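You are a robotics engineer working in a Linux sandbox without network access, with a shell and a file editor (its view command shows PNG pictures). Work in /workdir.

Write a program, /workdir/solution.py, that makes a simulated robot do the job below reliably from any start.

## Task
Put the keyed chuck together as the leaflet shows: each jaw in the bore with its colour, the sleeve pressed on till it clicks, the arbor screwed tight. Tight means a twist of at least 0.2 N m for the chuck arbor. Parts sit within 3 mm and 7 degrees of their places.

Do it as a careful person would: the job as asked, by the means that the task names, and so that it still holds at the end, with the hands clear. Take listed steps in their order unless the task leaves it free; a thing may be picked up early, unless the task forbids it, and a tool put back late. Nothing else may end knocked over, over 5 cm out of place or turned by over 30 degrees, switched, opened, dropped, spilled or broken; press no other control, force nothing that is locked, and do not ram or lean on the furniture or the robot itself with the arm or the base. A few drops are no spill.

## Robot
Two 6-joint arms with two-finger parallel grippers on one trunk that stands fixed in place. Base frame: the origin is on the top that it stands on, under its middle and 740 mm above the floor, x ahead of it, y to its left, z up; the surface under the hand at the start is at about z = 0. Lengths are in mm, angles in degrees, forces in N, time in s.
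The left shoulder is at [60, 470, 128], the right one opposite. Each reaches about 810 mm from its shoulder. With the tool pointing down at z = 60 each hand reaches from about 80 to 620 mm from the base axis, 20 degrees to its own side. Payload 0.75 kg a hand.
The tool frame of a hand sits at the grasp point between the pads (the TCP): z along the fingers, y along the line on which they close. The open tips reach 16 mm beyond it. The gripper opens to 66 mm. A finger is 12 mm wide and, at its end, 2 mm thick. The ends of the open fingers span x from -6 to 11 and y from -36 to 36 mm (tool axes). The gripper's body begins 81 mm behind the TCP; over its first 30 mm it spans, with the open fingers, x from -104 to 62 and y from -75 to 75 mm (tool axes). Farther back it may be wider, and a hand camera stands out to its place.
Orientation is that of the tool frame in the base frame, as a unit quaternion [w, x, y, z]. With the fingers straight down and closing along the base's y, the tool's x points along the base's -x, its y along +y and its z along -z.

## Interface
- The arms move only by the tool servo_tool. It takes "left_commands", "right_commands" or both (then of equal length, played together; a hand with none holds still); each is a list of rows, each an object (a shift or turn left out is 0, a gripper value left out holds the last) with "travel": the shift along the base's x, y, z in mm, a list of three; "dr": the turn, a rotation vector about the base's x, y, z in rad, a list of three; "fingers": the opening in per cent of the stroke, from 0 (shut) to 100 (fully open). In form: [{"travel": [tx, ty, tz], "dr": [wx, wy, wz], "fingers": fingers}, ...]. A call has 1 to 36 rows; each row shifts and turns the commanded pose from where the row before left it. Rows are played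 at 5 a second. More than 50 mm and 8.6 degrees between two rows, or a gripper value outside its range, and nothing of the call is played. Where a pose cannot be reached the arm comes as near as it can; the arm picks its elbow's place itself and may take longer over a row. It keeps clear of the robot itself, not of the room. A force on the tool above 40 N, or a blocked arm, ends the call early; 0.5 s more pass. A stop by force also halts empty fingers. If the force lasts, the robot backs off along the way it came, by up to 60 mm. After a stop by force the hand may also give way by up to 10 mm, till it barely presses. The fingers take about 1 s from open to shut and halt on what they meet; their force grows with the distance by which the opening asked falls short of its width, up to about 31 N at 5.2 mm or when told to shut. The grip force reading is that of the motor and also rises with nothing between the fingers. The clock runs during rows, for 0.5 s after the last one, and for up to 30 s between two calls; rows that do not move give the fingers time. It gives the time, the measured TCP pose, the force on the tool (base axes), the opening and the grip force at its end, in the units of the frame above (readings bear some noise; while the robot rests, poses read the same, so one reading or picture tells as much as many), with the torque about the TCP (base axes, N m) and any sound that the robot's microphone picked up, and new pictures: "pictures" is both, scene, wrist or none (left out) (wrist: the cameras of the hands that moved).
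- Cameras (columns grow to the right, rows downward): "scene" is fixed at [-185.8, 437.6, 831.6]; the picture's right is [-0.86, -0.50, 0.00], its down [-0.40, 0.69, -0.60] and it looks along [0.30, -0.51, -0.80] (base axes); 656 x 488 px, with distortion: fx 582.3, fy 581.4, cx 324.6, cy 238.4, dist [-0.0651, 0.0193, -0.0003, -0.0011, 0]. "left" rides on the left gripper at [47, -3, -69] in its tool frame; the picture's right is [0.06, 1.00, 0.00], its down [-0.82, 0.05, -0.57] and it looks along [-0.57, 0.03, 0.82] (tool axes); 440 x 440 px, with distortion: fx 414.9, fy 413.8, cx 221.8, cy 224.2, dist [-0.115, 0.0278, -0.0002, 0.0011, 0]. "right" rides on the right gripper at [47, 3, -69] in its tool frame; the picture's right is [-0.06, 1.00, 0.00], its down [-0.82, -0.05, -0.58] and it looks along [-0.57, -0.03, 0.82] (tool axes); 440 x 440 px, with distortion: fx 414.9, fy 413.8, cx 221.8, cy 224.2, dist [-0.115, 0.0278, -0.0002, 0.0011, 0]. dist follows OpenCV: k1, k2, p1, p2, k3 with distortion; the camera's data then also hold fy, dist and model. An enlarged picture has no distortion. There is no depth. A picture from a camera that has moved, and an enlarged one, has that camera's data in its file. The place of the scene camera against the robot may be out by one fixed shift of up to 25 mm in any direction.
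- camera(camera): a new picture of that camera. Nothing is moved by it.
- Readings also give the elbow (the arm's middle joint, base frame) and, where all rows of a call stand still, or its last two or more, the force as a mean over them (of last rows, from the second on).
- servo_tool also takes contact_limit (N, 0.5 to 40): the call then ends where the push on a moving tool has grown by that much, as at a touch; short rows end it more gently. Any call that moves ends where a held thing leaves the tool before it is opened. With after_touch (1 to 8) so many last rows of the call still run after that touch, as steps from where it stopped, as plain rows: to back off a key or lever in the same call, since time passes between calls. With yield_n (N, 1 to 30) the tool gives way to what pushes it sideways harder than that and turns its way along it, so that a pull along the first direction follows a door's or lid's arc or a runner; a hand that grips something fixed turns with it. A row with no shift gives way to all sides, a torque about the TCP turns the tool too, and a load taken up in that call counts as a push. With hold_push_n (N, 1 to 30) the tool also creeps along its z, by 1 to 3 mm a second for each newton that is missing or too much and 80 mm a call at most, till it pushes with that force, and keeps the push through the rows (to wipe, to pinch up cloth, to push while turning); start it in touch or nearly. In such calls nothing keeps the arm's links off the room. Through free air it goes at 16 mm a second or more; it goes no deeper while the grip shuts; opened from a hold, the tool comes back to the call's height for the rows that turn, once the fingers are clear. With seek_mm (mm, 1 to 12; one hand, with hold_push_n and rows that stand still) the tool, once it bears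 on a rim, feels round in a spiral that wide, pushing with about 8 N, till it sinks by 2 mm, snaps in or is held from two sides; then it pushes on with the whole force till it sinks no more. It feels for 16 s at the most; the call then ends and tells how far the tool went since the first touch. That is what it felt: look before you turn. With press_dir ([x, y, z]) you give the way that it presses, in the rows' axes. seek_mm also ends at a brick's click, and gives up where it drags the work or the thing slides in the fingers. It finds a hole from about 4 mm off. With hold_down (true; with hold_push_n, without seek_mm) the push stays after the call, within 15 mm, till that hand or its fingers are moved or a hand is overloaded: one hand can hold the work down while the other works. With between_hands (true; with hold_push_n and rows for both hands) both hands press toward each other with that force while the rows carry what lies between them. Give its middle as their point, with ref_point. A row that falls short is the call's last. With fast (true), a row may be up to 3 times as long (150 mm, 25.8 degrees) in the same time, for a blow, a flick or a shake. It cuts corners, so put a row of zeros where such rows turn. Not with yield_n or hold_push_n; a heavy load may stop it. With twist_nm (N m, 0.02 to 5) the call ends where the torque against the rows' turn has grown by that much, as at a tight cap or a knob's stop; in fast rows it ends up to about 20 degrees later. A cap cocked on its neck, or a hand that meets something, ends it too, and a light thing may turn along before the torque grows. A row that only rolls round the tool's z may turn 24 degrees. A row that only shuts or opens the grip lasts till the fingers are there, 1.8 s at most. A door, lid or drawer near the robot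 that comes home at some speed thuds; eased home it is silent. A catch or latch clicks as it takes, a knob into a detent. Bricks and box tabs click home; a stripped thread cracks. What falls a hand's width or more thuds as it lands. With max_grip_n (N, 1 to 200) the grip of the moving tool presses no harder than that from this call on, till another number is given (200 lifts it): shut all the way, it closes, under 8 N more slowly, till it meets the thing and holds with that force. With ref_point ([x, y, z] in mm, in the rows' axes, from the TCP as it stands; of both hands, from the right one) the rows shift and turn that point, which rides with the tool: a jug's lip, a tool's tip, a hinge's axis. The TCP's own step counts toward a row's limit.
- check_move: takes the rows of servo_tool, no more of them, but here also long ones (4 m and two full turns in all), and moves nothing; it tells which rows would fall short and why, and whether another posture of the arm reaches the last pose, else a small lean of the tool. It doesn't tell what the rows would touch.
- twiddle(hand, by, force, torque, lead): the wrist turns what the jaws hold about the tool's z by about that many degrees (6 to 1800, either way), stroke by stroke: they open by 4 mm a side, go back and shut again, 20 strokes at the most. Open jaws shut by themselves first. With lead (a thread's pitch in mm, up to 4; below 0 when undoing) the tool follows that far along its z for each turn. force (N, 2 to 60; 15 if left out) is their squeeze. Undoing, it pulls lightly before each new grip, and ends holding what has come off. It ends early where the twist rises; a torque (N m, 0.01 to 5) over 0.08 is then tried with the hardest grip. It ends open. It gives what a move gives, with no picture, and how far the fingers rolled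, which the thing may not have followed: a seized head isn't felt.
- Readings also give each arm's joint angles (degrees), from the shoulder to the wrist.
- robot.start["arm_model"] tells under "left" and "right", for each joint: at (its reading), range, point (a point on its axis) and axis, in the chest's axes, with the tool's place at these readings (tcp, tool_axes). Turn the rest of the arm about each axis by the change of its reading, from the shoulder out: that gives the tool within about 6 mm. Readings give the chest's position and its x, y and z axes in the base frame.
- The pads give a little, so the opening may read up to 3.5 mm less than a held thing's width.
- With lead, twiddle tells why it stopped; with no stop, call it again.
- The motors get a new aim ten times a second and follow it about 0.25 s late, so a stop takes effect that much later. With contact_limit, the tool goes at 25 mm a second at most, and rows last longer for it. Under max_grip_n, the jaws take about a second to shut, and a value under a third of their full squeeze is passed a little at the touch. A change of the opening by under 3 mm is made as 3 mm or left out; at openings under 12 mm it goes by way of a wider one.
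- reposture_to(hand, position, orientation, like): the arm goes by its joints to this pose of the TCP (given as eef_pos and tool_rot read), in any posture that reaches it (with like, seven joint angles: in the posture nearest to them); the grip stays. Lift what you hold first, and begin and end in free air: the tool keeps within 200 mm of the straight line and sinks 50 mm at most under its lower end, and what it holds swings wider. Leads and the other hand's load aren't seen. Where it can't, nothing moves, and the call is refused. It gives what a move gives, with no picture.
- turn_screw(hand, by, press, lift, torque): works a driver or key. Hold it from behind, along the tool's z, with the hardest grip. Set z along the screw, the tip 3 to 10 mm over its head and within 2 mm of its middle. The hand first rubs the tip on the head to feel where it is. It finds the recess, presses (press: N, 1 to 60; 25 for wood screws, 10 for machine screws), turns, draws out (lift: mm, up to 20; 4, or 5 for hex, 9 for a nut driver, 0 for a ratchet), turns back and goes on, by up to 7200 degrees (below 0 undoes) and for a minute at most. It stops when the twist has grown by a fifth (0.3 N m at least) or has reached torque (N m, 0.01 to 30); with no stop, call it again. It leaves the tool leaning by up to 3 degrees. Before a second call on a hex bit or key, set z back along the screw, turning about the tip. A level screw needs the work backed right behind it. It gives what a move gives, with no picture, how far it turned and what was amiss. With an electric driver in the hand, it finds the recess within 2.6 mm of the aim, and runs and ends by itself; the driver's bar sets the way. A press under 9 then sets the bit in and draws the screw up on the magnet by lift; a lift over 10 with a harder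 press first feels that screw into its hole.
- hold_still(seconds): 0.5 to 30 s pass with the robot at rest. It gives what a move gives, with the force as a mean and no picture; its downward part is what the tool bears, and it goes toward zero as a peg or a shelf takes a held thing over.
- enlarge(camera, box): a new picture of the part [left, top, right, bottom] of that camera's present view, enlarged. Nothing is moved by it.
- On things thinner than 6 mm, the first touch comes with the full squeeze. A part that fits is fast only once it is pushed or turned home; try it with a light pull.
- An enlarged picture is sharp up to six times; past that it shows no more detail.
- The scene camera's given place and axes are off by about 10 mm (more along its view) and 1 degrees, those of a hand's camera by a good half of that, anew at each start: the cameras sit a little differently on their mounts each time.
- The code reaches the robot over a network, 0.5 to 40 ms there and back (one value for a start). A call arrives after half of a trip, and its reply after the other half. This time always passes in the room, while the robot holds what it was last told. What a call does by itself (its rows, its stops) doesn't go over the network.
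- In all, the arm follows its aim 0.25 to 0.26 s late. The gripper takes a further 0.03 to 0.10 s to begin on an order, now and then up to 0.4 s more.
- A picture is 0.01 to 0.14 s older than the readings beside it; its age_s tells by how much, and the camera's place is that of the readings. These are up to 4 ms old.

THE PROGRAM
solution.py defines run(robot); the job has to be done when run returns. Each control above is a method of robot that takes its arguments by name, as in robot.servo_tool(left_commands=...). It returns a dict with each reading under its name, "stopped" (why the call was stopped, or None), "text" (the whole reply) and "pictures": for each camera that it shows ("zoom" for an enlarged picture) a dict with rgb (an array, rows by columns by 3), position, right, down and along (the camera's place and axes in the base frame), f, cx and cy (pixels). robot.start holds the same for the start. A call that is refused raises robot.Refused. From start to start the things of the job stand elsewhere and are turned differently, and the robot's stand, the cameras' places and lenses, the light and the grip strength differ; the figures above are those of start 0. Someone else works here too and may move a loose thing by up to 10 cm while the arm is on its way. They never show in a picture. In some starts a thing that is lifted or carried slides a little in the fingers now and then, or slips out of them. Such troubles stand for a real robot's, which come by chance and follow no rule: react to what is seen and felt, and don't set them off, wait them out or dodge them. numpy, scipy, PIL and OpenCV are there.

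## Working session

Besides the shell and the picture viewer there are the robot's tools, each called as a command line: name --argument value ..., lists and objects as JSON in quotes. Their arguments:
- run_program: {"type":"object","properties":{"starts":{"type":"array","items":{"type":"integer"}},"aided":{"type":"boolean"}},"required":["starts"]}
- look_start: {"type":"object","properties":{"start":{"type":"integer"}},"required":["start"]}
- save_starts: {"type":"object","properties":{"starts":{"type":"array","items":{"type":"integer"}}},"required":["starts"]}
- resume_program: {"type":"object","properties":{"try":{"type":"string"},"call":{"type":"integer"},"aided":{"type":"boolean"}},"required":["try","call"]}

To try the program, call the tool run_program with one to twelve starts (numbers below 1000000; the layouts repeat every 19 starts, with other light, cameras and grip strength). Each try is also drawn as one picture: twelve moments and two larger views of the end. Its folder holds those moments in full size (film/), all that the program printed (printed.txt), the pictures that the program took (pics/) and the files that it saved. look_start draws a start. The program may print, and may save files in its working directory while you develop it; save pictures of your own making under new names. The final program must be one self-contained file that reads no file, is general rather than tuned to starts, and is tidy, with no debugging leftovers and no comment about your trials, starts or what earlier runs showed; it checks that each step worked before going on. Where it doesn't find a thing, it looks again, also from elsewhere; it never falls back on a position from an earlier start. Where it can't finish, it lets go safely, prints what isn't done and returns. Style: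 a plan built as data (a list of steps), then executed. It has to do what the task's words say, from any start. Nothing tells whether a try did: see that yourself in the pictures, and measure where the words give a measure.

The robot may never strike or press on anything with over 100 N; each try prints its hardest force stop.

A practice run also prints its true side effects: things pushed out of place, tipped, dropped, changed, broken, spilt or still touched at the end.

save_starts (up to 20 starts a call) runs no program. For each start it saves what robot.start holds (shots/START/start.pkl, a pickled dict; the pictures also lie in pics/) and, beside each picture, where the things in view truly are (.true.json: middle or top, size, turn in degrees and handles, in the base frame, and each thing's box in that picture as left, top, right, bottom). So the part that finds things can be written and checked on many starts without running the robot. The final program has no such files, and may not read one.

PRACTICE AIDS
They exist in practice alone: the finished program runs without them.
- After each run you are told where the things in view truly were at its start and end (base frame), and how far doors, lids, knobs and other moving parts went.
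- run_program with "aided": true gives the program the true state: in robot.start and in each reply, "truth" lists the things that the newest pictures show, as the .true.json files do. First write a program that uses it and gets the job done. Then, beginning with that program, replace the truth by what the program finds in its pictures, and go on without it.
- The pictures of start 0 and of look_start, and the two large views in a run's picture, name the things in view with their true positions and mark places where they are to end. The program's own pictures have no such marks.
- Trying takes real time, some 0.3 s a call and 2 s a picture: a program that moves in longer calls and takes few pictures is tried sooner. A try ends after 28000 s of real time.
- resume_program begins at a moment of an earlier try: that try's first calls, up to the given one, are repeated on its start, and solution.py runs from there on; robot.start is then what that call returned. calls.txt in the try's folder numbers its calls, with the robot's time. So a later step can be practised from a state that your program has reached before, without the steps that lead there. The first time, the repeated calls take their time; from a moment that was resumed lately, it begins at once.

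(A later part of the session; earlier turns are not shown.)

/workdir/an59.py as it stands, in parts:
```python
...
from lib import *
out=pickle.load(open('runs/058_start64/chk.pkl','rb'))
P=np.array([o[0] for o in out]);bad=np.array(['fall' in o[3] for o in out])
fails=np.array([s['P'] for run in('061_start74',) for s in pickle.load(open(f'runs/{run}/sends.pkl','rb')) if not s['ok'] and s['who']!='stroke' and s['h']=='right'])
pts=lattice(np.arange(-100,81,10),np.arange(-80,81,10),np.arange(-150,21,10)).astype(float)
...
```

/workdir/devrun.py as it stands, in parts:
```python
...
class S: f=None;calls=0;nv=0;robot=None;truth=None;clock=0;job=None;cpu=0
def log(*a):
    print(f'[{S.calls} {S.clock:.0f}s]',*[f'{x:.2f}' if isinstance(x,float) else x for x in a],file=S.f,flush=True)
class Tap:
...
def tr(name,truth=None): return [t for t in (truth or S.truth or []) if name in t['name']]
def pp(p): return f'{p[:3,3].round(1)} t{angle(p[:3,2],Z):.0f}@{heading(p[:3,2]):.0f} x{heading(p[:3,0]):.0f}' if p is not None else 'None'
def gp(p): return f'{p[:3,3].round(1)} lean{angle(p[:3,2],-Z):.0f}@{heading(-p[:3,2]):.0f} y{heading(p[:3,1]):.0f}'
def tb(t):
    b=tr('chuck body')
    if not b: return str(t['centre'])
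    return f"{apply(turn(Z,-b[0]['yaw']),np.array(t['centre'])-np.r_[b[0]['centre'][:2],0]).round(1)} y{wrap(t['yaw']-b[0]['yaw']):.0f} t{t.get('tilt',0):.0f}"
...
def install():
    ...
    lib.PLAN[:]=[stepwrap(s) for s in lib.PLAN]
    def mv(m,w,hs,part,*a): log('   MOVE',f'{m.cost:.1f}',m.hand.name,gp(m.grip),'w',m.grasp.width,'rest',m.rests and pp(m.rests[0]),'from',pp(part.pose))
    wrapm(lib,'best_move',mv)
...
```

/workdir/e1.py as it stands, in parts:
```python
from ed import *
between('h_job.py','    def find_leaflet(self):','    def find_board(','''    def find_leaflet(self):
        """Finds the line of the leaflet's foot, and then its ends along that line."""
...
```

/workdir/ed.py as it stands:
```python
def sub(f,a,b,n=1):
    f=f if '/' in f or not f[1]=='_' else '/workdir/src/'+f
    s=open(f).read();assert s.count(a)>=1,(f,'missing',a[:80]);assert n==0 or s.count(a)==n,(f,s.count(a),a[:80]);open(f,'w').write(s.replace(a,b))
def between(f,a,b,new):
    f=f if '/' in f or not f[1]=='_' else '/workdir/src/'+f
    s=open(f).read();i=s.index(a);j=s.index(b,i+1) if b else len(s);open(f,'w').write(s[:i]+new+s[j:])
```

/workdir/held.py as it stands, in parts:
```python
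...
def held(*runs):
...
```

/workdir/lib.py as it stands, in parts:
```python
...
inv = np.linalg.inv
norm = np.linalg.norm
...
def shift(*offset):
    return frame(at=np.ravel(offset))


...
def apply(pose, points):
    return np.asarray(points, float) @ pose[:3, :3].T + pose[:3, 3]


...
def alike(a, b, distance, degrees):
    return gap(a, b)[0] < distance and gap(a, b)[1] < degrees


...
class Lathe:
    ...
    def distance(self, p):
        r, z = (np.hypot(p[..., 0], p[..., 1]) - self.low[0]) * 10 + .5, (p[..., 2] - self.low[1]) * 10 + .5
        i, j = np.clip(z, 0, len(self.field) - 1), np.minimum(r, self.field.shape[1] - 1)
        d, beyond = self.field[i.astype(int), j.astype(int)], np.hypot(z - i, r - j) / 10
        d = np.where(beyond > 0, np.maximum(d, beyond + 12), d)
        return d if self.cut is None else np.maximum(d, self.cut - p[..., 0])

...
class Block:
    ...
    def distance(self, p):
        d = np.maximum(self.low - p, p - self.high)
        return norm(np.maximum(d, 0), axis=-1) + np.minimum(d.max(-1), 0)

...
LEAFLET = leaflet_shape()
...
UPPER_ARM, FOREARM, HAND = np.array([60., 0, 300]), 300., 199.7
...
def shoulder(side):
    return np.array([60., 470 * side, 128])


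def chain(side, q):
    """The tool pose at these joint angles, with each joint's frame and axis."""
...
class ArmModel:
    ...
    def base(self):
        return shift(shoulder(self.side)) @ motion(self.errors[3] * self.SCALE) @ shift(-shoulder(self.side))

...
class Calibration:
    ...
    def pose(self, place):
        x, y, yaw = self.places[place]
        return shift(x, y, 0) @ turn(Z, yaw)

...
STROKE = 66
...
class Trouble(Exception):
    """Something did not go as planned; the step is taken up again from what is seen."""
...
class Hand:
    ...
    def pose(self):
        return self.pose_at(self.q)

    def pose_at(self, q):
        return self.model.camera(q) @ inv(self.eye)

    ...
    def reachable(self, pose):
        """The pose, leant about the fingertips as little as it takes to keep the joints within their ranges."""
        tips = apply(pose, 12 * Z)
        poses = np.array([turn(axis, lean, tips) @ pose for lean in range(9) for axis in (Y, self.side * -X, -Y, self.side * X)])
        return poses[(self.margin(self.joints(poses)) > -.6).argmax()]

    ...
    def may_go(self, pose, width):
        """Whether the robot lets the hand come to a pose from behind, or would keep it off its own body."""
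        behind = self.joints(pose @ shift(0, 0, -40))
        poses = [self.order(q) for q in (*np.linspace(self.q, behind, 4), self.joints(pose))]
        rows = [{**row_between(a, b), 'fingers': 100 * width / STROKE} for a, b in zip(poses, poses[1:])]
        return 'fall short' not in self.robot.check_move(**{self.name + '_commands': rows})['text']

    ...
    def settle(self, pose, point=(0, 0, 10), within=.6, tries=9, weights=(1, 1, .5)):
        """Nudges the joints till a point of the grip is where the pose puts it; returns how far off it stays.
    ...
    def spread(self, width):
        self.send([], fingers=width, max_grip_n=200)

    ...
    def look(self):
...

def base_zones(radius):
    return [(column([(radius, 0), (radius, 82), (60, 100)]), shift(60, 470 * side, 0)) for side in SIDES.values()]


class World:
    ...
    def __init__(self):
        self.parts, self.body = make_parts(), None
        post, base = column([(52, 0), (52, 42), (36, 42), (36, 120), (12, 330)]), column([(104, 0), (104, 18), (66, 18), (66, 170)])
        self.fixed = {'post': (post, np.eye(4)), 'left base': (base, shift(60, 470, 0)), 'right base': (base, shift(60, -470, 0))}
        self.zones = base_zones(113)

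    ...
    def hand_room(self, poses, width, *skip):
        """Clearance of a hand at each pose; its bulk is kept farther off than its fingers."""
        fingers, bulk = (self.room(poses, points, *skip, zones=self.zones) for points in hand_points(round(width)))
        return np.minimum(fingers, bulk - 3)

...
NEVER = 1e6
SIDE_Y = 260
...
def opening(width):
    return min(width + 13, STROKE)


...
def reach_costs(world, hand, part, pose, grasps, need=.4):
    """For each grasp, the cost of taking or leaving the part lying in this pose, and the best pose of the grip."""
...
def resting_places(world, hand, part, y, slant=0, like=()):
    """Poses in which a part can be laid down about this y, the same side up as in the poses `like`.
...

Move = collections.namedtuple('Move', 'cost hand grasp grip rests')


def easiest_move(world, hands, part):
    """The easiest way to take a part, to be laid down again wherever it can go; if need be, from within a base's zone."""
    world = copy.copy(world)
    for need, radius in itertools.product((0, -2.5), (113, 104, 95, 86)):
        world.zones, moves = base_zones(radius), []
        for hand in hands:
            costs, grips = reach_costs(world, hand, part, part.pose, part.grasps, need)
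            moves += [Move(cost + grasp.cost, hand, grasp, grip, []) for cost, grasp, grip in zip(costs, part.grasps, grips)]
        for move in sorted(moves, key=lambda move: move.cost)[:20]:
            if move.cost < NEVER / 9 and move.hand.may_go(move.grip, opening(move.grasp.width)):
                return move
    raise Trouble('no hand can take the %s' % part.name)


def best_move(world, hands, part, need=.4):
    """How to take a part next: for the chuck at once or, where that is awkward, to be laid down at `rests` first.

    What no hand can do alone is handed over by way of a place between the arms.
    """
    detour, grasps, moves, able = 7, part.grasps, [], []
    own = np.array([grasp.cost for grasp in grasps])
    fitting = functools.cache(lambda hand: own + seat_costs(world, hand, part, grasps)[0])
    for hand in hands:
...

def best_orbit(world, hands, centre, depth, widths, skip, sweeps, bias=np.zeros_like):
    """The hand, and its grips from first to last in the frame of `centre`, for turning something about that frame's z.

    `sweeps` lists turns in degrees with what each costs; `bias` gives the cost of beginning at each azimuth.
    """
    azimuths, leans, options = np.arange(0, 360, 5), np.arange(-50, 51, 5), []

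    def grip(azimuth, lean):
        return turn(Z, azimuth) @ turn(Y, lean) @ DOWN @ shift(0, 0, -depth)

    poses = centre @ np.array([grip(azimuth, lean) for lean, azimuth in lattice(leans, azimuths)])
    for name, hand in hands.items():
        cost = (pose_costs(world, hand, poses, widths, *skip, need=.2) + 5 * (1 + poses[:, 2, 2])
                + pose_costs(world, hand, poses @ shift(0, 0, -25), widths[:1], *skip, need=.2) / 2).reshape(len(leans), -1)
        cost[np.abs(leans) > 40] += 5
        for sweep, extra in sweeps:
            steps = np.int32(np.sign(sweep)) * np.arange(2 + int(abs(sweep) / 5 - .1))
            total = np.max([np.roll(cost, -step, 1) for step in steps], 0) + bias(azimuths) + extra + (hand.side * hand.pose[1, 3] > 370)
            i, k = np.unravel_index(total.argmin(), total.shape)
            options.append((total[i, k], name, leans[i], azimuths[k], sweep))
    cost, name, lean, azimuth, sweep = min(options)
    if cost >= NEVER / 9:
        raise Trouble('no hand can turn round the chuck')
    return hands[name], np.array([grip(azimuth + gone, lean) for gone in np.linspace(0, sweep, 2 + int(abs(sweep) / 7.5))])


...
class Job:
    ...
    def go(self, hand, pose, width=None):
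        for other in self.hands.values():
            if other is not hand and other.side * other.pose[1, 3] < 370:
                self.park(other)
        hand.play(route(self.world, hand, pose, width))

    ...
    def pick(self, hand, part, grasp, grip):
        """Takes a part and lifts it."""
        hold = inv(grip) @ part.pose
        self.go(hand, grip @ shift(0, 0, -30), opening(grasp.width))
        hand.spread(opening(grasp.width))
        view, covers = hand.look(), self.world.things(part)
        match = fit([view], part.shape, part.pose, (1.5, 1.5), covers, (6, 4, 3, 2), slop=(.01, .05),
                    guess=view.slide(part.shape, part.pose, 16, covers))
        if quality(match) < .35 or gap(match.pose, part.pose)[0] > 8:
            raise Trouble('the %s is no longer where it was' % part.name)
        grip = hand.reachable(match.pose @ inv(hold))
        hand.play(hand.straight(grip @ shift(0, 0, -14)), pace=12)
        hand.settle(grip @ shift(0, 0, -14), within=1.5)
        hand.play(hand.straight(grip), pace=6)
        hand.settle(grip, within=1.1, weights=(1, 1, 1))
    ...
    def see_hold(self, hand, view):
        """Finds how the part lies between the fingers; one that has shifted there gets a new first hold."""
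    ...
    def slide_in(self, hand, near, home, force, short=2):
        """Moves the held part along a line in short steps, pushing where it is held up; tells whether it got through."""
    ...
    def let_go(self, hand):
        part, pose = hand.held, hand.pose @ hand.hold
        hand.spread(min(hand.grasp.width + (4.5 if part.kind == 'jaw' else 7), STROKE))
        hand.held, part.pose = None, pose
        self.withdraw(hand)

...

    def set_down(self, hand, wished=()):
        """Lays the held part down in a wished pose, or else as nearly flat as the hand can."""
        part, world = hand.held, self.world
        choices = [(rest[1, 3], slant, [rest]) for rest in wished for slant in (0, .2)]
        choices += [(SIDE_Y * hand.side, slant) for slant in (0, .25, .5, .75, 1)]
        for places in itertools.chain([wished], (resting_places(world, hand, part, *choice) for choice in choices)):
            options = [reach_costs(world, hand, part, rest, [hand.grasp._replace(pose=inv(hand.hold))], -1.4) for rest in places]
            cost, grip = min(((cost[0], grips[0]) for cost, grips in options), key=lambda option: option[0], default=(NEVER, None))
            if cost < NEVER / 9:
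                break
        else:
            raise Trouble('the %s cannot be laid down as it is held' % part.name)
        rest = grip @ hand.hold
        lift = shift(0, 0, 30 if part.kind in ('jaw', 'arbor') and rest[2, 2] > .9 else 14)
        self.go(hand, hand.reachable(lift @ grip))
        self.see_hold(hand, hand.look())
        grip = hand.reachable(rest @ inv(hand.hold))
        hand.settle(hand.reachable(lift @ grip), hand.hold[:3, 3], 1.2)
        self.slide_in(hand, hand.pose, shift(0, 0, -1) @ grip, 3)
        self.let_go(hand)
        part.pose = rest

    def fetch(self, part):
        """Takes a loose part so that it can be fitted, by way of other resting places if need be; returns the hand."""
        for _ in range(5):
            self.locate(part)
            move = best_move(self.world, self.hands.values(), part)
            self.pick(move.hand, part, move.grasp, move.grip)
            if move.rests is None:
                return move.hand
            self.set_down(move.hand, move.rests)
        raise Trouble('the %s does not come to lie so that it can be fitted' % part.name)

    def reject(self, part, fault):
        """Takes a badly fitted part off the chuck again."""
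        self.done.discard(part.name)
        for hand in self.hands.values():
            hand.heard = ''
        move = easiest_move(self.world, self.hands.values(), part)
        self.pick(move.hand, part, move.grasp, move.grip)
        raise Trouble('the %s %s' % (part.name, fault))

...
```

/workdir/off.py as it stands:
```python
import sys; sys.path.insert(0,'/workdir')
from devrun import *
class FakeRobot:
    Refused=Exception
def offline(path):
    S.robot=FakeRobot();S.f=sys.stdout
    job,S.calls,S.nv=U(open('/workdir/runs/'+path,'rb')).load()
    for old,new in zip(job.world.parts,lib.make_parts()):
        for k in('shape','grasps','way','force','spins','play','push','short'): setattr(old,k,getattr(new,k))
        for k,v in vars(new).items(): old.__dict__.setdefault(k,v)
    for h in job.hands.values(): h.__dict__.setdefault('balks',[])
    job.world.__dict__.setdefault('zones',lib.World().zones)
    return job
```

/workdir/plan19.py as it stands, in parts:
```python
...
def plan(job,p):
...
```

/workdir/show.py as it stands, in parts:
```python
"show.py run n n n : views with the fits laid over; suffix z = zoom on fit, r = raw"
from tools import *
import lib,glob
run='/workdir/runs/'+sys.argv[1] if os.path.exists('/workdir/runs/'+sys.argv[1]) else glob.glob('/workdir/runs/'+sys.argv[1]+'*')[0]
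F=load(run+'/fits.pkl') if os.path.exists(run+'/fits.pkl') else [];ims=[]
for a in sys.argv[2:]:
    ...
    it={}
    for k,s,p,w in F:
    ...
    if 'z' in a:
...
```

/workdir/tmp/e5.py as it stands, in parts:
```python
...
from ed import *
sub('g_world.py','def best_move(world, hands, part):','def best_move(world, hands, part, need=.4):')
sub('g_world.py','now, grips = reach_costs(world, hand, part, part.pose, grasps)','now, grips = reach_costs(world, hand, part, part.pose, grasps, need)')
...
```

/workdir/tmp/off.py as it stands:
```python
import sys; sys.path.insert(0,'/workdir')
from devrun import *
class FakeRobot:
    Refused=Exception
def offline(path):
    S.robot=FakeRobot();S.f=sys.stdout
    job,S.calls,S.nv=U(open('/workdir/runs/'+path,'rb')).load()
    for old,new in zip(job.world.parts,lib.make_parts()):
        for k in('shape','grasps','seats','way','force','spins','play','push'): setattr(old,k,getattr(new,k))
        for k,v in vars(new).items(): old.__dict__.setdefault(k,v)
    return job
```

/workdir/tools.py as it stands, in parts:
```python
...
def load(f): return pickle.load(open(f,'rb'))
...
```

```bash
cd /workdir; cat > an60.py <<'E'
from off import *
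from lib import *
from scipy.optimize import minimize
out=pickle.load(open('runs/058_start64/chk.pkl','rb'))
P=np.array([o[0] for o in out]);bad=np.array(['fall' in o[3] for o in out])
fails=np.array([s['P'] for run in('061_start74',) for s in pickle.load(open(f'runs/{run}/sends.pkl','rb')) if not s['ok'] and s['who']!='stroke' and s['h']=='right'])
def D(x,P,w):
    a,b,z0,z1,h0,h1,cx,cy,px=x[:9]
    t=np.linspace(0,1,9)[:,None]
    d=[]
    for s in(1,-1):
        pts=np.array([px,s*(w/2+a),z0])*(1-t)+np.array([px,s*(w/2+b),z1])*t
        W=pts@np.swapaxes(P[:,:3,:3],1,2)+P[:,None,:3,3]-(60+cx,-470+cy,0)
        W[...,2]-=np.clip(W[...,2],min(h0,h1),max(h0,h1))
        d.append(norm(W,axis=2).min(1))
    return np.minimum(*d)-x[9]
def loss(x):
    d=D(x,P,30)*np.where(bad,-1,1)
    return np.log1p(np.exp(-d/1.)).clip(0,5).sum()
rng=np.random.default_rng(0);best=None
for i in range(8):
    x0=np.array([5,10,0,-50,30,60,0,0,0,128.])+rng.normal(0,8,10)*[1,1,1,2,2,1,.3,.3,.3,.3]
    r=minimize(loss,x0,method='Powell',options=dict(maxfev=4000))
    r=minimize(loss,r.x,method='BFGS')
    print(round(r.fun,1),r.x.round(1),((D(r.x,P,30)<0)!=bad).sum(),[D(r.x,fails,w).round() for w in(30,39,66)])
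E
python an60.py
```

```text
197.4 [ -3.   25.1 -13.5 -90.1  63.4  63.4  15.7  11.6   1.1 116.6] 62 [array([ 7., 11., 17., 18.]), array([ 3.,  7., 13., 15.]), array([-9., -5.,  2.,  4.])]
198.4 [  -2.9   38.5  -13.5 -124.8   63.4   63.4   15.7   11.3    1.1  116.7] 63 [array([ 7., 10., 17., 18.]), array([ 3.,  7., 13., 15.]), array([-9., -5.,  2.,  4.])]
197.4 [ -3.   25.8 -13.2 -90.6  63.5  63.5  15.6  11.3   1.1 116.7] 63 [array([ 7., 11., 17., 18.]), array([ 3.,  7., 13., 15.]), array([-9., -5.,  2.,  4.])]
198.0 [  -1.8   30.7  -19.9 -113.7   63.1   63.1   17.5   13.2    1.3  116.1] 63 [array([ 7., 10., 16., 17.]), array([ 3.,  6., 13., 14.]), array([-10.,  -5.,   2.,   3.])]
202.6 [-125.1  -29.1 -301.5  -21.5   13.7   64.3   17.9   13.8    1.5  115.4] 69 [array([ 6.,  9., 16., 17.]), array([10., 13., 20., 21.]), array([16., 18., 25., 25.])]
197.4 [ -3.1  23.3 -13.2 -82.9  63.1  63.1  15.6  11.3   1.1 116.7] 61 [array([ 7., 10., 17., 19.]), array([ 3.,  7., 13., 15.]), array([-9., -5.,  2.,  4.])]
197.4 [ -3.1  23.3 -13.2 -83.   63.2  63.2  15.6  11.3   1.1 116.7] 61 [array([ 7., 10., 17., 19.]), array([ 3.,  7., 13., 15.]), array([-9., -5.,  2.,  4.])]
197.4 [  -2.9   30.9  -13.3 -104.5   63.6   63.6   15.6   11.3    1.1  116.8] 62 [array([ 7., 11., 17., 18.]), array([ 3.,  7., 13., 15.]), array([-9., -5.,  2.,  4.])]
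```

```bash
cd /workdir; cat > an60.py <<'E'
from off import *
from lib import *
from scipy.optimize import minimize
out=pickle.load(open('runs/058_start64/chk.pkl','rb'))
P=np.array([o[0] for o in out]);bad=np.array(['fall' in o[3] for o in out])
fails=np.array([s['P'] for run in('061_start74',) for s in pickle.load(open(f'runs/{run}/sends.pkl','rb')) if not s['ok'] and s['who']!='stroke' and s['h']=='right'])
def D(x,P,w):
    a,b,z0,z1,h1,hx,hy,px=x[:8]
    t=np.linspace(0,1,12)[:,None]
    d=[]
    for s in(1,-1):
        pts=np.array([px,s*(w/2+a),z0])*(1-t)+np.array([px,s*(w/2+b),z1])*t
        W=pts@np.swapaxes(P[:,:3,:3],1,2)+P[:,None,:3,3]-(60,-470,0)
        W=np.maximum(W-(hx,hy,h1),0)
        d.append(norm(W,axis=2).min(1))
    return np.minimum(*d)-x[8]
def loss(x):
    d=D(x,P,30)*np.where(bad,-1,1)
    return np.log1p(np.exp(-d/1.)).clip(0,5).sum()
rng=np.random.default_rng(0);best=None
for i in range(6):
    x0=np.array([5,10,0,-50,60,60,60,0,55.])+rng.normal(0,8,9)*[1,1,1,2,1,.6,.6,.3,.3]
    r=minimize(loss,x0,method='Powell',options=dict(maxfev=4000))
    r=minimize(loss,r.x,method='BFGS')
    print(round(r.fun,1),r.x.round(1),((D(r.x,P,30)<0)!=bad).sum(),[D(r.x,fails,w).round() for w in(30,39,66)])
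E
python an60.py
```

```text
190.1 [   1.    81.   -18.7 -225.2   58.5   32.    24.1    0.9   97.6] 67 [array([ 4.,  7., 16., 16.]), array([ 0.,  3., 13., 13.]), array([-12.,  -9.,   3.,   3.])]
191.0 [  -0.7   49.1  -15.1 -140.9   63.2   29.7   22.9    1.4   98.6] 63 [array([ 6.,  9., 16., 17.]), array([ 2.,  5., 12., 13.]), array([-10.,  -7.,   1.,   3.])]
195.6 [  -0.9  156.8  -14.5 -486.9   75.1   28.3   22.2    1.3   99.5] 65 [array([ 7., 10., 14., 17.]), array([ 3.,  6., 10., 13.]), array([-10.,  -6.,  -1.,   2.])]
190.8 [ -1.4  23.6 -14.5 -74.5  64.4  29.   22.4   1.3  99.2] 64 [array([ 6.,  9., 16., 17.]), array([ 2.,  5., 12., 14.]), array([-10.,  -6.,   2.,   3.])]
199.2 [-31.5  20.5 -20.  -66.6  57.   31.8  24.1   0.9  98.5] 66 [array([ 4.,  6., 16., 16.]), array([ 8., 10., 20., 20.]), array([ 0.,  2., 23., 19.])]
190.8 [  -1.3   60.   -18.3 -182.3   61.6   29.3   23.1    1.4  100.9] 64 [array([ 6.,  8., 16., 17.]), array([ 2.,  4., 13., 13.]), array([-11.,  -7.,   2.,   3.])]
```

```bash
cd /workdir; sed -n 218,268p runs/062_start74/out.txt | cut -c1-170 | grep -v "fit \|found"; grep -n "def leaflet_shape" -A14 src/b_shapes.py; grep -l "leant on" runs/0[4-6]*/out.txt; grep -h "leant on" runs/0[4-6]*/out.txt | head; cat > an61.py <<'E'
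from off import *
from lib import *
job=offline('062_start74/ck_496.pkl');w=job.world;h=job.hands['right']
L=w.fixed['leaflet'][1];print(pp(L))
for s in pickle.load(open(f'runs/062_start74/sends.pkl','rb')):
    if 528<s['call']<538:
        for q in [s['q']]:
            T=h.pose_at(q);wr=apply(T,-HAND*Z);el=chain(-1,q)[1][2][:3,3]
            print(s['call'],s['who'],gp(T),q.round(),'wrist',wr.round(),'el',el.round(),'d',LEAFLET.distance(apply(inv(L),np.linspace(wr,el,6))).round(),w.hand_room(T[None],20).round())
        for q in s['cmd'][::3]:
            T=h.pose_at(q);wr=apply(T,-HAND*Z);el=chain(-1,q)[1][2][:3,3]
            if s['who']=='go': print('      ',wr.round(),LEAFLET.distance(apply(inv(L),np.linspace(wr,el,6))).round())
E
python an61.py
```

```text
[519 1198s]    MOVE 33.0 right [86.2 32.8 17.8] lean41@15 y-84 w 3.80 rest [ 140.8 -306.2    9. ] t0@-147 x150 from [82.5  8.1 -0.2] t0@139 x171
[519 1198s] pick right second nut half   cpu91
[525 1231s]    settle [-1.6 -0.7  1.6] -> [-0.1 -0.2  1.4] 0.7deg in 1
[527 1234s]    settle [-0.1  0.9  0.9] -> [-0.4  0.2 -0.5] 0.1deg in 1
[528 1236s]    squeezed 3.30 12.60 [85.5 31.6 17.9] lean41@15 y-83 q [  74.   51.   58.   38.   95. -115.]
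[530 1238s] set_down right  cpu93
[534 1251s]   !!  the right forearm leant on something, up to 5 N
[534 1251s]    settle [-1.4 -0.7 -6.8] -> [-0.6  0.3 -1.3] 0.7deg in 2
[535 1252s]   !!  the right forearm leant on something, up to 4 N
[540 1259s]    slide_in False [-0.8 -0.2 -3.1] 1.0deg
[540 1259s] let_go right cpu94
[542 1262s] locate second nut half cpu94
210:def leaflet_shape():
211-    foot, knee = np.array([(-210, -96, 0), (210, -96, 0)]), 60 * np.array([0, .577, 1])
212-    solid = Wedge([((0, -1, .577), foot[0]), (-X, -255 * X), (X, 255 * X), (Z, 265 * Z), (Y, 97 * Y), (-Z, foot[0])])
213-    return Shape([line(*foot, 5), *(line(end, end + knee, 5) for end in foot)], [], [solid], (0, -96, 0), 400)
214-
215-
216-def finger_corners(width, depth, side):
217-    """The four corners of a finger's cross-section at a depth behind its tip."""
218-    inner, outer = width / 2 + .07 * depth, width / 2 + min(.25 + .376 * depth, 24)
219-    return np.array([(x, side * y, TIP - depth) for x in (-5.2 - .287 * depth, 5.2 + .228 * depth) for y in (inner, outer)])
220-
221-
222-def fingers_shape(width):
223-    curves, solids = [], []
224-    for side in (1, -1):
runs/046_start5/out.txt
runs/062_start74/out.txt
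[342 717s]   !! stopped in row 12 (right hand): the arm was blocked (upper arm on something outside); the commanded pose is now the measured one the right upper arm leant on something, up to 44 N hardest press of base, trunk or arm so far: 44 N
[534 1251s]   !!  the right forearm leant on something, up to 5 N
[535 1252s]   !!  the right forearm leant on something, up to 4 N
[ 362.1 -103.5   -2.7] t0@12 x-96
529 pick [85. 31. 37.] lean41@16 y-83 [  74.   49.   57.   38.   98. -114.] wrist [211.  67. 188.] el [ 135. -214.  277.] d [157. 174. 191. 209. 226. 243.] [11.]
531 go [ 153.2 -284.    45.7] lean40@-7 y-103 [  37.    3.  135.   32.   76. -143.] wrist [ 282. -299.  198.] el [ 120. -424.  425.] d [ 70. 118. 166. 215. 263. 311.] [11.]
       [212.  69. 230.] [178. 192. 206. 220. 235. 249.]
       [235.  42. 305.] [193. 206. 219. 232. 245. 258.]
       [289. -40. 321.] [147. 172. 196. 221. 245. 270.]
       [ 312. -138.  324.] [120. 155. 190. 225. 259. 294.]
       [ 303. -238.  312.] [113. 157. 200. 244. 287. 331.]
       [ 286. -296.  255.] [ 94. 143. 192. 242. 291. 340.]
       [ 282. -298.  193.] [ 67. 115. 163. 211. 259. 308.]
       [ 281. -298.  189.] [ 66. 114. 162. 210. 257. 305.]
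533 settle [ 157.7 -287.1   39.1] lean57@-11 y-105 [  29.   14.  132.   38.   85. -152.] wrist [ 321. -319.  149.] el [ 176. -405.  404.] d [  9.  58. 107. 156. 206. 255.] [-48.]
534 settle [ 158.  -286.4   37. ] lean59@-10 y-104 [  29.   17.  131.   38.   86. -153.] wrist [ 327. -316.  140.] el [ 186. -399.  398.] d [ -0.  49.  97. 146. 195. 244.] [-57.]
535 slide_in [ 157.9 -285.7   30.1] lean59@-10 y-104 [  29.   18.  131.   38.   85. -155.] wrist [ 327. -316.  132.] el [ 192. -396.  394.] d [ -4.  44.  92. 140. 188. 237.] [-61.]
536 slide_in [ 158.  -286.3   24.2] lean60@-10 y-104 [  29.   20.  131.   38.   85. -155.] wrist [ 328. -316.  125.] el [ 197. -393.  391.] d [ -8.  40.  87. 135. 183. 231.] [-63.]
537 slide_in [ 158.1 -286.3   24. ] lean60@-10 y-103 [  29.   20.  131.   38.   85. -156.] wrist [ 328. -317.  124.] el [ 198. -393.  390.] d [-10.  38.  86. 134. 181. 229.] [-62.]
```

```bash
cd /workdir; sed -n 62,200p runs/062_start74/out.txt | cut -c1-170 | grep -v "fit inspect\|found\|fit find_hold\|fit fit_hold" | head -70; sed -n 266,277p runs/062_start74/out.txt | cut -c1-170
```

```text
[460 1064s]    fit examine HALF v[138, 139] sh0.60 p0.65 n319 d[0.5 0.1 0.8] r[ 0.3 -2.7  0.1]
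[460 1064s]    fit examine HALF v[138, 139] sh0.58 p0.64 n320 d[-0.8  0.2  0.6] r[0.3 3.4 0.1]
[460 1064s]    fit examine HALF v[138, 139] sh0.52 p0.62 n314 d[-0.2  0.1  0.3] r[0.6 1.7 0.2]
[460 1064s]    MOVE 20.3 right [215.8  26.2  35.7] lean23@-102 y0 w 49 rest None from [216.7  34.7  24.4] t90@-90 x0
[460 1064s] pick right second nut half   cpu54
[464 1094s]    fit pick HALF v[140] sh0.76 p0.44 n159 d[ 0.5  0.  -0.8] r[-0.  -0.2  0.3]
[466 1097s]    settle [-2.8  1.   0. ] -> [-0.1 -0.5 -0.5] 0.8deg in 1
[470 1103s]    settle [0.2 1.  1.5] -> [ 0.3 -0.3  0.7] 0.4deg in 3
[471 1105s]    squeezed 47.40 10.40 [216.4  26.8  34.7] lean24@-102 y1 q [ 71.  25.  97.   8.  36. 156.]
[473 1107s] lower right second nut half cpu56
[473 1107s] draw_back right cpu56
[476 1120s]    fit see_body BODY v[142] sh0.64 p0.50 n145 d[-1.   0.9 -0.6] r[-1.5 -0.8  0. ]
[476 1120s]    fit see_body BODY v[142] sh0.51 p0.50 n146 d[-0.   0.1 -0. ] r[-0. -0. -0.]
[477 1124s]    settle [1.5 0.4 2. ] -> [1.5 0.4 2. ] 0.4deg in 0
[478 1124s]    fit see_body BODY v[143] sh0.68 p0.50 n98 d[-0.1  0.5  0.3] r[-0.  -0.2 -0. ]
[478 1124s]    fit see_body BODY v[143] sh0.66 p0.50 n95 d[-0.1  0.3  0.1] r[-0. -0. -0.]
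[480 1128s]    settle [-1.6 -1.2 -3.8] -> [ 0.2 -0.5  0.2] 0.6deg in 1
[481 1128s]    fit see_body BODY v[144] sh0.68 p0.50 n169 d[-0.1 -0.3  0.1] r[-0.1  0.2  0. ]
[481 1128s]    fit see_body BODY v[144] sh0.67 p0.50 n165 d[ 0.  -0.2  0.1] r[-0.  0.  0.]
[482 1131s]    settle [ 0.4 -1.   0.2] -> [0.4 0.3 0.9] 0.6deg in 1
[485 1135s]    slide_in True [-1.3 -0.9 -0.4] 0.3deg
[486 1136s]    settle [-1.3 -0.8 -0.4] -> [-0.5 -0.1 -0.2] 0.2deg in 1
[487 1136s] let_go right cpu62
[489 1140s] seated second nut half cpu62
[489 1140s] inspect second nut half cpu62
[489 1140s] hand_at_chuck cpu62
[492 1147s]    fit see_body BODY v[146] sh0.75 p0.98 n382 d[-0.2  0.  -0.5] r[ 0.3 -0.  -0.3]
[492 1147s]    fit see_body BODY v[146] sh0.74 p0.98 n384 d[-0.1 -0.  -0.1] r[ 0.1  0.  -0. ]
[494 1153s]    fit see_body BODY v[147] sh0.75 p0.70 n362 d[ 0.2 -0.3  0.1] r[-0.1 -0.  -0.2]
[494 1153s]    fit see_body BODY v[147] sh0.75 p0.70 n352 d[ 0.1 -0.2  0. ] r[-0. -0. -0.]
[494 1153s] TROUBLE the second nut half is not on the chuck
[494 1153s] recover cpu65
[547 1273s]    fit examine HALF v[162, 163] sh0.70 p0.83 n302 d[0.7 0.6 0.7] r[ 0.4  0.8 -3.8]
[547 1273s]    fit examine HALF v[162, 163] sh0.65 p0.79 n308 d[0.5 0.3 0.9] r[-0.1  1.  -1.9]
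[547 1273s]    fit examine HALF v[162, 163] sh0.60 p0.74 n314 d[ 0.6 -0.4  1.3] r[-0.6  1.3  1.5]
[547 1273s]    MOVE 7.1 right [ 141.7 -306.3   28.2] lean22@-28 y62 w 49 rest None from [ 141.5 -306.1    8.9] t0@169 x152
[547 1273s] pick right second nut half   cpu100
[550 1287s]    fit pick HALF v[164] sh0.83 p0.80 n127 d[ 0.3 -0.7 -1.2] r[ 0.3  0.5 -0.2]
[551 1289s]    settle [-0.1  0.8 -0.5] -> [-0.1  0.8 -0.5] 0.5deg in 0
[553 1292s]    settle [ 0.1 -1.7 -0.1] -> [-0.2 -0.8 -0.1] 0.5deg in 1
[554 1294s]    squeezed 47.70 11.00 [ 142.  -307.6   26.7] lean23@-28 y61 q [ 38. -12. 151.  30.  54.  49.]
[555 1297s]   !! stopped in row 8 (right hand): the held thing left the tool; the commanded pose is now the measured one
[555 1297s] TROUBLE the right arm was stopped: stopped in row 8 (right hand): the held thing left the tool; the commanded pose is now the measured one
[555 1297s] recover cpu100
```

```bash
cd /workdir; python show.py 062_start74 141 144 145 146; grep -n "v\[14[1-5]\]" runs/062_start74/out.txt | cut -c1-150 | head; python - <<'E'
from off import *
for n in (141,145,146):
    v=pickle.load(open(f'runs/062_start74/v{n}.pkl','rb'))
    S.truth=v['truth']
    print(n,[(t['name'][:9],t['centre'],t['yaw'],t.get('tilt')) for t in v['truth'] if 'half' in t['name'] or 'body' in t['name']],[tb(t) for t in tr('half')])
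E
```

```text
71:[473 1107s]    fit fit_hold HALF v[141] sh0.71 p0.38 n152 d[-0.2  0.6 -0.4] r[-0.3 -0.1  0.1]
72:[473 1107s]    fit fit_hold HALF v[141] sh0.73 p0.39 n148 d[-0.  -0.3 -2.3] r[-0.4 -0.   0. ]
73:[473 1107s]    fit fit_hold HALF v[141] sh0.73 p0.39 n148 d[-0.   0.2 -1.9] r[-4.3 -0.1 -0.4]
74:[473 1107s]    fit fit_hold HALF v[141] sh0.73 p0.40 n148 d[-0.3 -0.2  0.5] r[-0.3 -0.   0. ]
75:[473 1107s]    fit fit_hold HALF v[141] sh0.73 p0.40 n148 d[-0.2  0.1 -0.2] r[-4.3 -0.1 -0.4]
76:[473 1107s]    fit fit_hold HALF v[141] sh0.73 p0.39 n148 d[ 0.  -0.2 -2.5] r[3.5 0.1 0.4]
77:[473 1107s]    fit fit_hold HALF v[141] sh0.73 p0.40 n148 d[-0.3 -0.1  0.3] r[3.6 0.1 0.4]
78:[473 1107s]    fit fit_hold HALF v[141] sh0.72 p0.39 n148 d[ 0.   0.5 -2.6] r[-8.2 -0.2 -0.7]
79:[473 1107s]    fit fit_hold HALF v[141] sh0.72 p0.58 n155 d[0.  0.3 2.5] r[-0.6  0.  -0.1]
80:[473 1107s]    fit fit_hold HALF v[141] sh0.72 p0.59 n155 d[-0.   0.1  3.1] r[3.3 0.1 0.3]
141 [('chuck bod', [125.0, -52.0, 50.0], -45.0, 0), ('split nut', [212.0, 30.0, 30.0], -1.0, 90), ('split nut', [133.0, -62.0, 67.0], -48.0, 0)] ['[  3.5 119.5  30. ] y44 t90', '[12.7 -1.4 67. ] y-3 t0']
145 [('chuck bod', [125.0, -52.0, 50.0], -45.0, 0), ('split nut', [112.0, -39.0, 70.0], 135.0, 0), ('split nut', [133.0, -63.0, 67.0], -49.0, 0)] ['[-18.4   0.   70. ] y-180 t0', '[13.4 -2.1 67. ] y-4 t0']
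146 [('chuck bod', [125.0, -52.0, 50.0], -45.0, 0), ('split nut', [64.0, 11.0, 5.0], 172.0, 0), ('split nut', [133.0, -63.0, 67.0], -49.0, 0)] ['[-87.7   1.4   5. ] y-143 t0', '[13.4 -2.1 67. ] y-4 t0']
```

View /workdir/tmp/a.png

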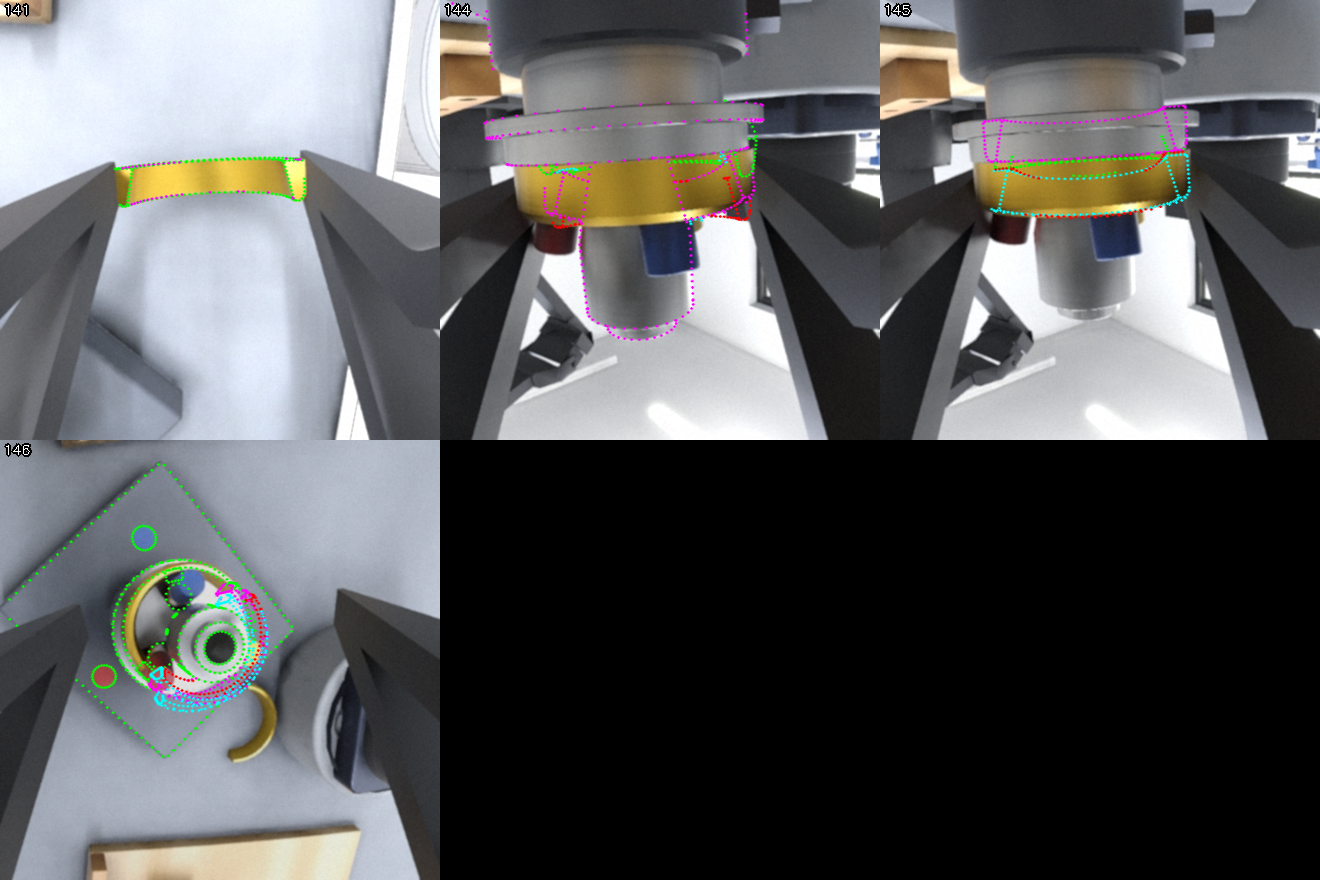

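```bash
cd /workdir; rm -rf tmp/src_062; cp -r src tmp/src_062; python - <<'E'
from ed import *
between('g_world.py','def easiest_move','def best_move','''def easiest_move(world, hands, part):
    """The easiest way to take a part, to be laid down again wherever it can go; None if there is no way."""
    for need in (0, -2.5):
        moves = [Move(cost + grasp.cost, hand, grasp, grip, []) for hand in hands
                 for grasp, cost, grip in zip(part.grasps, *reach_costs(world, hand, part, part.pose, part.grasps, need))]
        move = min(moves, key=lambda move: move.cost)
        if move.cost < NEVER / 9:
            return move
    return None


''')
sub('g_world.py','''def best_orbit(''','''def allowed_move(plan, world, hands, part):
    """The move that `plan` finds, with the zones round the bases widened or narrowed till the robot agrees to it."""
    world = copy.copy(world)
    for radius in (ZONE, ZONE + 5, ZONE + 10, ZONE + 15, ZONE + 22, ZONE - 7, ZONE - 15):
        world.zones = base_zones(radius)
        move = plan(world, hands.values(), part)
        if move and move.hand.may_go(move.grip, opening(move.grasp.width) + 5):
            return move
    raise Trouble('no hand can take the %s' % part.name)


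def best_orbit(''')
sub('g_world.py','self.zones = base_zones(113)','self.zones = base_zones(ZONE)')
sub('g_world.py','def base_zones(radius):','ZONE = 113\n\n\ndef base_zones(radius):')
sub('f_hand.py','''would keep it off its own body."""
''','''would keep it off the arm's base."""
        if norm((pose[:3, 3] - shoulder(self.side))[:2]) > 200:
            return True
''')
sub('f_hand.py',"'fingers': 100 * width / STROKE} for a, b","'fingers': min(100 * width / STROKE, 100)} for a, b")
sub('h_job.py',"move = best_move(self.world, self.hands.values(), part)","move = allowed_move(best_move, self.world, self.hands, part)")
sub('h_job.py',"move = easiest_move(self.world, self.hands.values(), part)","move = allowed_move(easiest_move, self.world, self.hands, part)")
sub('h_job.py','''        self.go(hand, grip @ shift(0, 0, -30), opening(grasp.width))
        hand.spread(opening(grasp.width))
''','''        hand.spread(opening(grasp.width))
        self.go(hand, grip @ shift(0, 0, -30))
''')
between('h_job.py','    def set_down','    def fetch','''    def set_down(self, hand, wished=()):
        """Lays the held part down; if it shifts in the fingers on the way, its place is chosen anew."""
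        part = hand.held
        for _ in range(3):
            grip, planned = laying_grip(self.world, hand, wished), hand.hold
            rest = grip @ planned
            lift = shift(0, 0, 30 if part.kind in ('jaw', 'arbor') and rest[2, 2] > .9 else 14)
            self.go(hand, hand.reachable(lift @ grip))
            self.see_hold(hand, hand.look())
            if alike(hand.hold, planned, 4, 5):
                grip = hand.reachable(rest @ inv(hand.hold))
                break
        hand.settle(hand.reachable(lift @ grip), hand.hold[:3, 3], 1.2)
        self.slide_in(hand, hand.pose, shift(0, 0, -1) @ grip, 3)
        self.let_go(hand)
        part.pose = rest

''')
sub('g_world.py','''Move = collections''','''def laying_grip(world, hand, wished):
    """The pose of the grip that lays its part down in a wished pose, or else as nearly flat as the hand can."""
    choices = [(rest[1, 3], slant, [rest]) for rest in wished for slant in (0, .2)]
    choices += [(SIDE_Y * hand.side, slant) for slant in (0, .25, .5, .75, 1)]
    for places in itertools.chain([wished], (resting_places(world, hand, hand.held, *choice) for choice in choices)):
        options = [reach_costs(world, hand, hand.held, rest, [hand.grasp._replace(pose=inv(hand.hold))], -1.4) for rest in places]
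        cost, grip = min(((cost[0], grips[0]) for cost, grips in options), key=lambda option: option[0], default=(NEVER, None))
        if cost < NEVER / 9:
            return grip
    raise Trouble('the %s cannot be laid down as it is held' % hand.held.name)


Move = collections''')
sub('/workdir/devrun.py',"def mv(m,w,hs,part,*a): log(","def mv(m,w,hs,part,*a): m and log(")
E
python build.py; grep -n "def alike" -A5 src/a_base.py; cat > an62.py <<'E'
from off import *
from lib import *
import time
job=offline('061_start74/ck_384.pkl');w=job.world;p=w.part('arbor');print(pp(p.pose))
for h in job.hands.values(): h.balks=[]
for r in (113,118,123,128,135):
    w.zones=base_zones(r);t=time.time();m=best_move(w,job.hands.values(),p);print(r,round(time.time()-t),m and (m.cost,m.hand.name,gp(m.grip),m.grasp.width,m.rests and [pp(r) for r in m.rests]))
E
python an62.py
```

```text
91:def alike(a, b, distance, degrees):
92-    return gap(a, b)[0] < distance and gap(a, b)[1] < degrees
[ 122.3 -351.9   12.3] t90@-14 x51
113 1 (np.float64(8.655810144933316), 'right', '[ 152.7 -357.8   22.5] lean32@2 y-104', 26, None)
118 1 (np.float64(8.931957034533749), 'right', '[ 150.2 -356.9   24.3] lean39@-2 y-104', 26, None)
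123 10 (np.float64(13.526623392800822), 'right', '[ 145.6 -349.8   33.9] lean20@75 y166', 16, ['[ 111.4 -206.5   21.8] t90@30 x-150'])
128 9 (np.float64(13.943290079335704), 'right', '[ 145.6 -349.8   33.9] lean20@75 y166', 16, ['[ 111.4 -206.5   21.8] t90@30 x-150'])
135 9 (np.float64(15.320737113589141), 'right', '[ 173.  -361.2   22. ] lean27@32 y-104', 12, ['[ 111.4 -206.5   21.8] t90@30 x-150'])
```

```bash
cd /workdir; H=9 ./n 057
```

```text
== runs/057_start63
true [14.9 -3. ] y-15 [-14.    3.2 ] y161	NUT -15.70 4.63 1.86
true [12.  -3.6] y-13 [-12.    3.6 ] y163	NUT -15.70 0.00 -0.32
true [12.4 -0.4] y1 [-12.2  -0.5 ] y-179	NUT 0.00 0.00 0.18
== runs/057_start64
true [-9.  -8.9] y-134 [ 9.9 10.7] y46	NUT 45.99 1.83 -0.53
true [-11.2   0.1 ] y-180 [12.1 -0.5] y0	NUT 0.00 0.00 -0.47
== runs/057_start70
true [16.2 -0.3] y1 [-13.9   0.5 ] y175	NUT 0.00 5.89 0.37
true [12.6 -1. ] y-2 [-11.7   0.6 ] y176	NUT -0.64 0.00 0.06
== runs/057_start72
true [-12.2   3.2 ] y164 [14.2 -3. ] y-14	NUT -14.75 1.52 0.18
true [-11.2   2.2 ] y173 [12.1 -1.2] y-6	NUT 0.00 0.00 0.44
== runs/057_start73
true [13.6 -5.2] y-11 [-12.8   3.1 ] y166	NUT -15.00 2.46 -1.89
true [11.8 -3. ] y-12 [-11.8   3.  ] y166	NUT -15.00 0.00 -0.77
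true [12.1  0.9] y2 [-11.  -0. ] y-178	NUT 1.28 0.00 -0.60
== runs/057_start74
true [-10.6 -10.6 ] y-136 [ 9.2  9.2] y44	NUT 45.00 2.09 0.40
TROUBLE the second nut half is not on the chuck	TROUBLE the second nut half does not come to lie so that it can be fitted
TROUBLE the second nut half does not come to lie so that it can be fitted	TROUBLE the second nut half does not come to lie so that it can be fitted
TROUBLE the second nut half does not come to lie so that it can be fitted	TROUBLE the second nut half does not come to lie so that it can be fitted
TROUBLE the second nut half does not come to lie so that it can be fitted	TROUBLE the second nut half does not come to lie so that it can be fitted
== runs/057_start75
true [15.6 -0.7] y1 [-12.1   0.1 ] y-180	NUT 0.22 3.10 -0.42
true [12.1 -0.1] y0 [-12.1   0.1 ] y-180	NUT -0.53 0.00 -0.31
== runs/057_start76
true [-11.2  -7.8 ] y-150 [11.9  7.2] y32	NUT 31.58 2.81 -0.12
true [-10.6  -0.6 ] y179 [13.  -1.3] y-1	NUT -1.59 0.00 0.32
```

```bash
cd /workdir; awk '/STEP closing/{f=1} /STEP sleeve/{f=0} f' runs/057_start72/out.txt | grep -v "fit inspect\|fit see_body" | cut -c1-200; n=$(awk '/STEP closing/{print $1}' runs/057_start72/out.txt | tr -d '[' | head -1); python sends.py 057_start72 $n $((n+18)) | cut -c1-200; cat sends.py; grep -n "def split_support" -A16 src/*.py
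```

```text
[459 1048s] STEP closing of the nut real1294
[459 1048s] CHECKPOINT 459
[459 1048s] close_nut cpu350
[459 1048s] read_nut cpu350
[459 1048s] inspect first nut half second nut half cpu350
[459 1048s] hand_at_chuck cpu350
[463 1058s]    ASTRAY first nut half 1.02 2.39 [ 0.5 -0.7 61.4] t1@137 x163 true [-12.2   3.2  67. ] y164 t0 [14.2 -3.  67. ] y-14 t0
[463 1058s]    ASTRAY second nut half 2.09 2.43 [ 2.  -0.9 60.8] t2@149 x-14 true [-12.2   3.2  67. ] y164 t0 [14.2 -3.  67. ] y-14 t0
[463 1058s]    NUT -14.75 1.52 0.18
[463 1058s] grip_nut    cpu356
[463 1058s]    orbit left [138.8  -7.5  78.8] lean30@-19 y71 .. [139.1  -5.9  78.8] lean30@-4 y86
[463 1058s] come_to left   cpu356
[473 1078s]    settle [-1.2  0.4  2.9] -> [-0.4  0.7 -1.2] 0.3deg in 6
[474 1080s]    squeezed 47.50 9.20 [141.1  -7.7  78.3] lean30@-18 y72 q [69. 42. 61. 27. 97. 51.]
[478 1088s] read_nut cpu356
[478 1088s] inspect first nut half second nut half cpu356
[478 1088s] hand_at_chuck cpu356
[482 1095s]    ASTRAY first nut half 1.17 0.20 [ 1.1 -0.1 61.7] t0@53 x180 true [-11.2   2.2  67. ] y173 t0 [12.1 -1.2 67. ] y-6 t0
[482 1095s]    ASTRAY second nut half 2.12 10.02 [-0.8  0.4 61.9] t2@168 x-10 true [-11.2   2.2  67. ] y173 t0 [12.1 -1.2 67. ] y-6 t0
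[482 1095s]    NUT 0.00 0.00 0.44
460 go ask [ -0.96  20.14 -33.43  -2.23  37.55  -1.61] got [ -0.97  20.25 -33.69  -2.36  37.87  -1.75] P [167.   23.4 133.7] F [ 1. -2.  0.] 11
462 go ask [  0.57 -16.8   27.01   9.78 -25.13  55.71] got [  0.67 -16.49  26.8    9.57 -25.19  55.83] P [124.8  37.6 133.4] F [-0.  1. -3.] 14
464 go ask [ -3.43  26.14 -34.45   5.31  25.99  52.32] got [ -3.33  25.69 -33.99   5.11  25.82  52.32] P [152.9 -11.2 105.7] F [-2.  6. -1.] 13
467 come_to ask [ 1.   -0.67  5.66 -0.04 -4.8  -0.78] got [ 0.89 -0.38  5.69 -0.11 -5.1  -0.91] P [142.9  -8.6  80.1] F [ 0. -1. -3.] 11
468 settle ask [ 0.    0.   -0.37  0.35  0.7   0.  ] got [ 0.01 -0.01 -1.05  0.4   1.3   0.06] P [141.9  -9.   86.5] F [ 4. -7. -0.] 4
469 settle ask [ 0.    0.    0.69  0.   -0.59  0.  ] got [-0.04 -0.09  1.19  0.05 -0.91 -0.06] P [141.3  -7.5  81.5] F [ 2. -4. -0.] 4
470 settle ask [ 0.    0.   -0.26  0.    0.    0.  ] got [ 0.04  0.   -0.08 -0.1  -0.03  0.07] P [141.4  -7.8  81.6] F [-4.  9. -3.] 4
471 settle ask [ 0.   0.  -0.2  0.   0.   0. ] got [ 0.04  0.07 -0.57 -0.08 -0.02  0.16] P [142.1  -9.9  83.2] F [  6. -12.   1.] 4
472 settle ask [0.   0.   0.   0.   0.46 0.  ] got [-0.05 -0.11  0.12  0.07  0.78 -0.11] P [141.4  -7.1  84.6] F [-4. 12. -2.] 4
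473 settle ask [ 0.    0.    0.22  0.   -0.61  0.  ] got [-0.   -0.04  0.   -0.04 -0.58  0.12] P [142.1  -8.9  84.2] F [ 3. -9.  1.] 4
475 grip_nut ask [-1.23 -5.59  9.86  3.28 -9.29  9.71] got [-1.74 -5.59  9.84  3.28 -9.55  9.21] P [147.2  -6.7  83.5] F [ 2. -2. -0.] 9
476 grip_nut ask [0. 0. 0. 0. 0. 0.] got [ 0.02  0.09 -0.17 -0.05  0.15  0.09] P [147.2  -6.8  83.5] F [ 4. -7.  1.] 1
from tools import *
S=load(glob.glob('runs/'+sys.argv[1]+'*')[0]+'/sends.pkl');a,b=int(sys.argv[2]),int(sys.argv[3])
for s in S:
    if a<=s['call']<=b: print(s['call'],s['who'][:8],'ask',(s['cmd'][-1]-s['q0']).round(2),'got',(s['q']-s['q0']).round(2),'P',s['P'][:3,3].round(1),'F',np.round(s['F'],0),len(s['cmd']))
src/e_find.py:73:def split_support(views, poses, covers):
src/e_find.py-74-    """How well the pictures show the end faces of two nut halves that lie in these poses."""
src/e_find.py-75-    ends, support = half_ends(.7), 0
src/e_find.py-76-    for view, pose in itertools.product(views, poses):
src/e_find.py-77-        shown = view.shows(apply(pose, ends[:, :3]), [*covers, *((HALF, other) for other in poses)])
src/e_find.py-78-        support += (view.agreement(ends[shown], pose) - .2).sum()
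src/e_find.py-79-    return support
src/e_find.py-80-
src/e_find.py-81-
src/e_find.py-82-def find_flat(views, shape, box, covers, yaws=range(0, 360, 3)):
src/e_find.py-83-    """A large thing that stands flat on the table."""
src/e_find.py-84-    poses = sum(Chart(views, box, 2 + shape.reach / 200).peaks(shape, [[turn(Z, yaw) for yaw in yaws[k::4]] for k in range(4)], 3, 3), [])
src/e_find.py-85-    return max((fit(views, shape, pose, ((1, 1, 3), 5), covers, slop=(.7, 3)) for pose in poses), key=quality)
src/e_find.py-86-
src/e_find.py-87-
src/e_find.py-88-def resting(shape, up, floor=0):
src/e_find.py-89-    """The pose in which the shape's own direction `up` points up and its lowest point is on the floor."""
```

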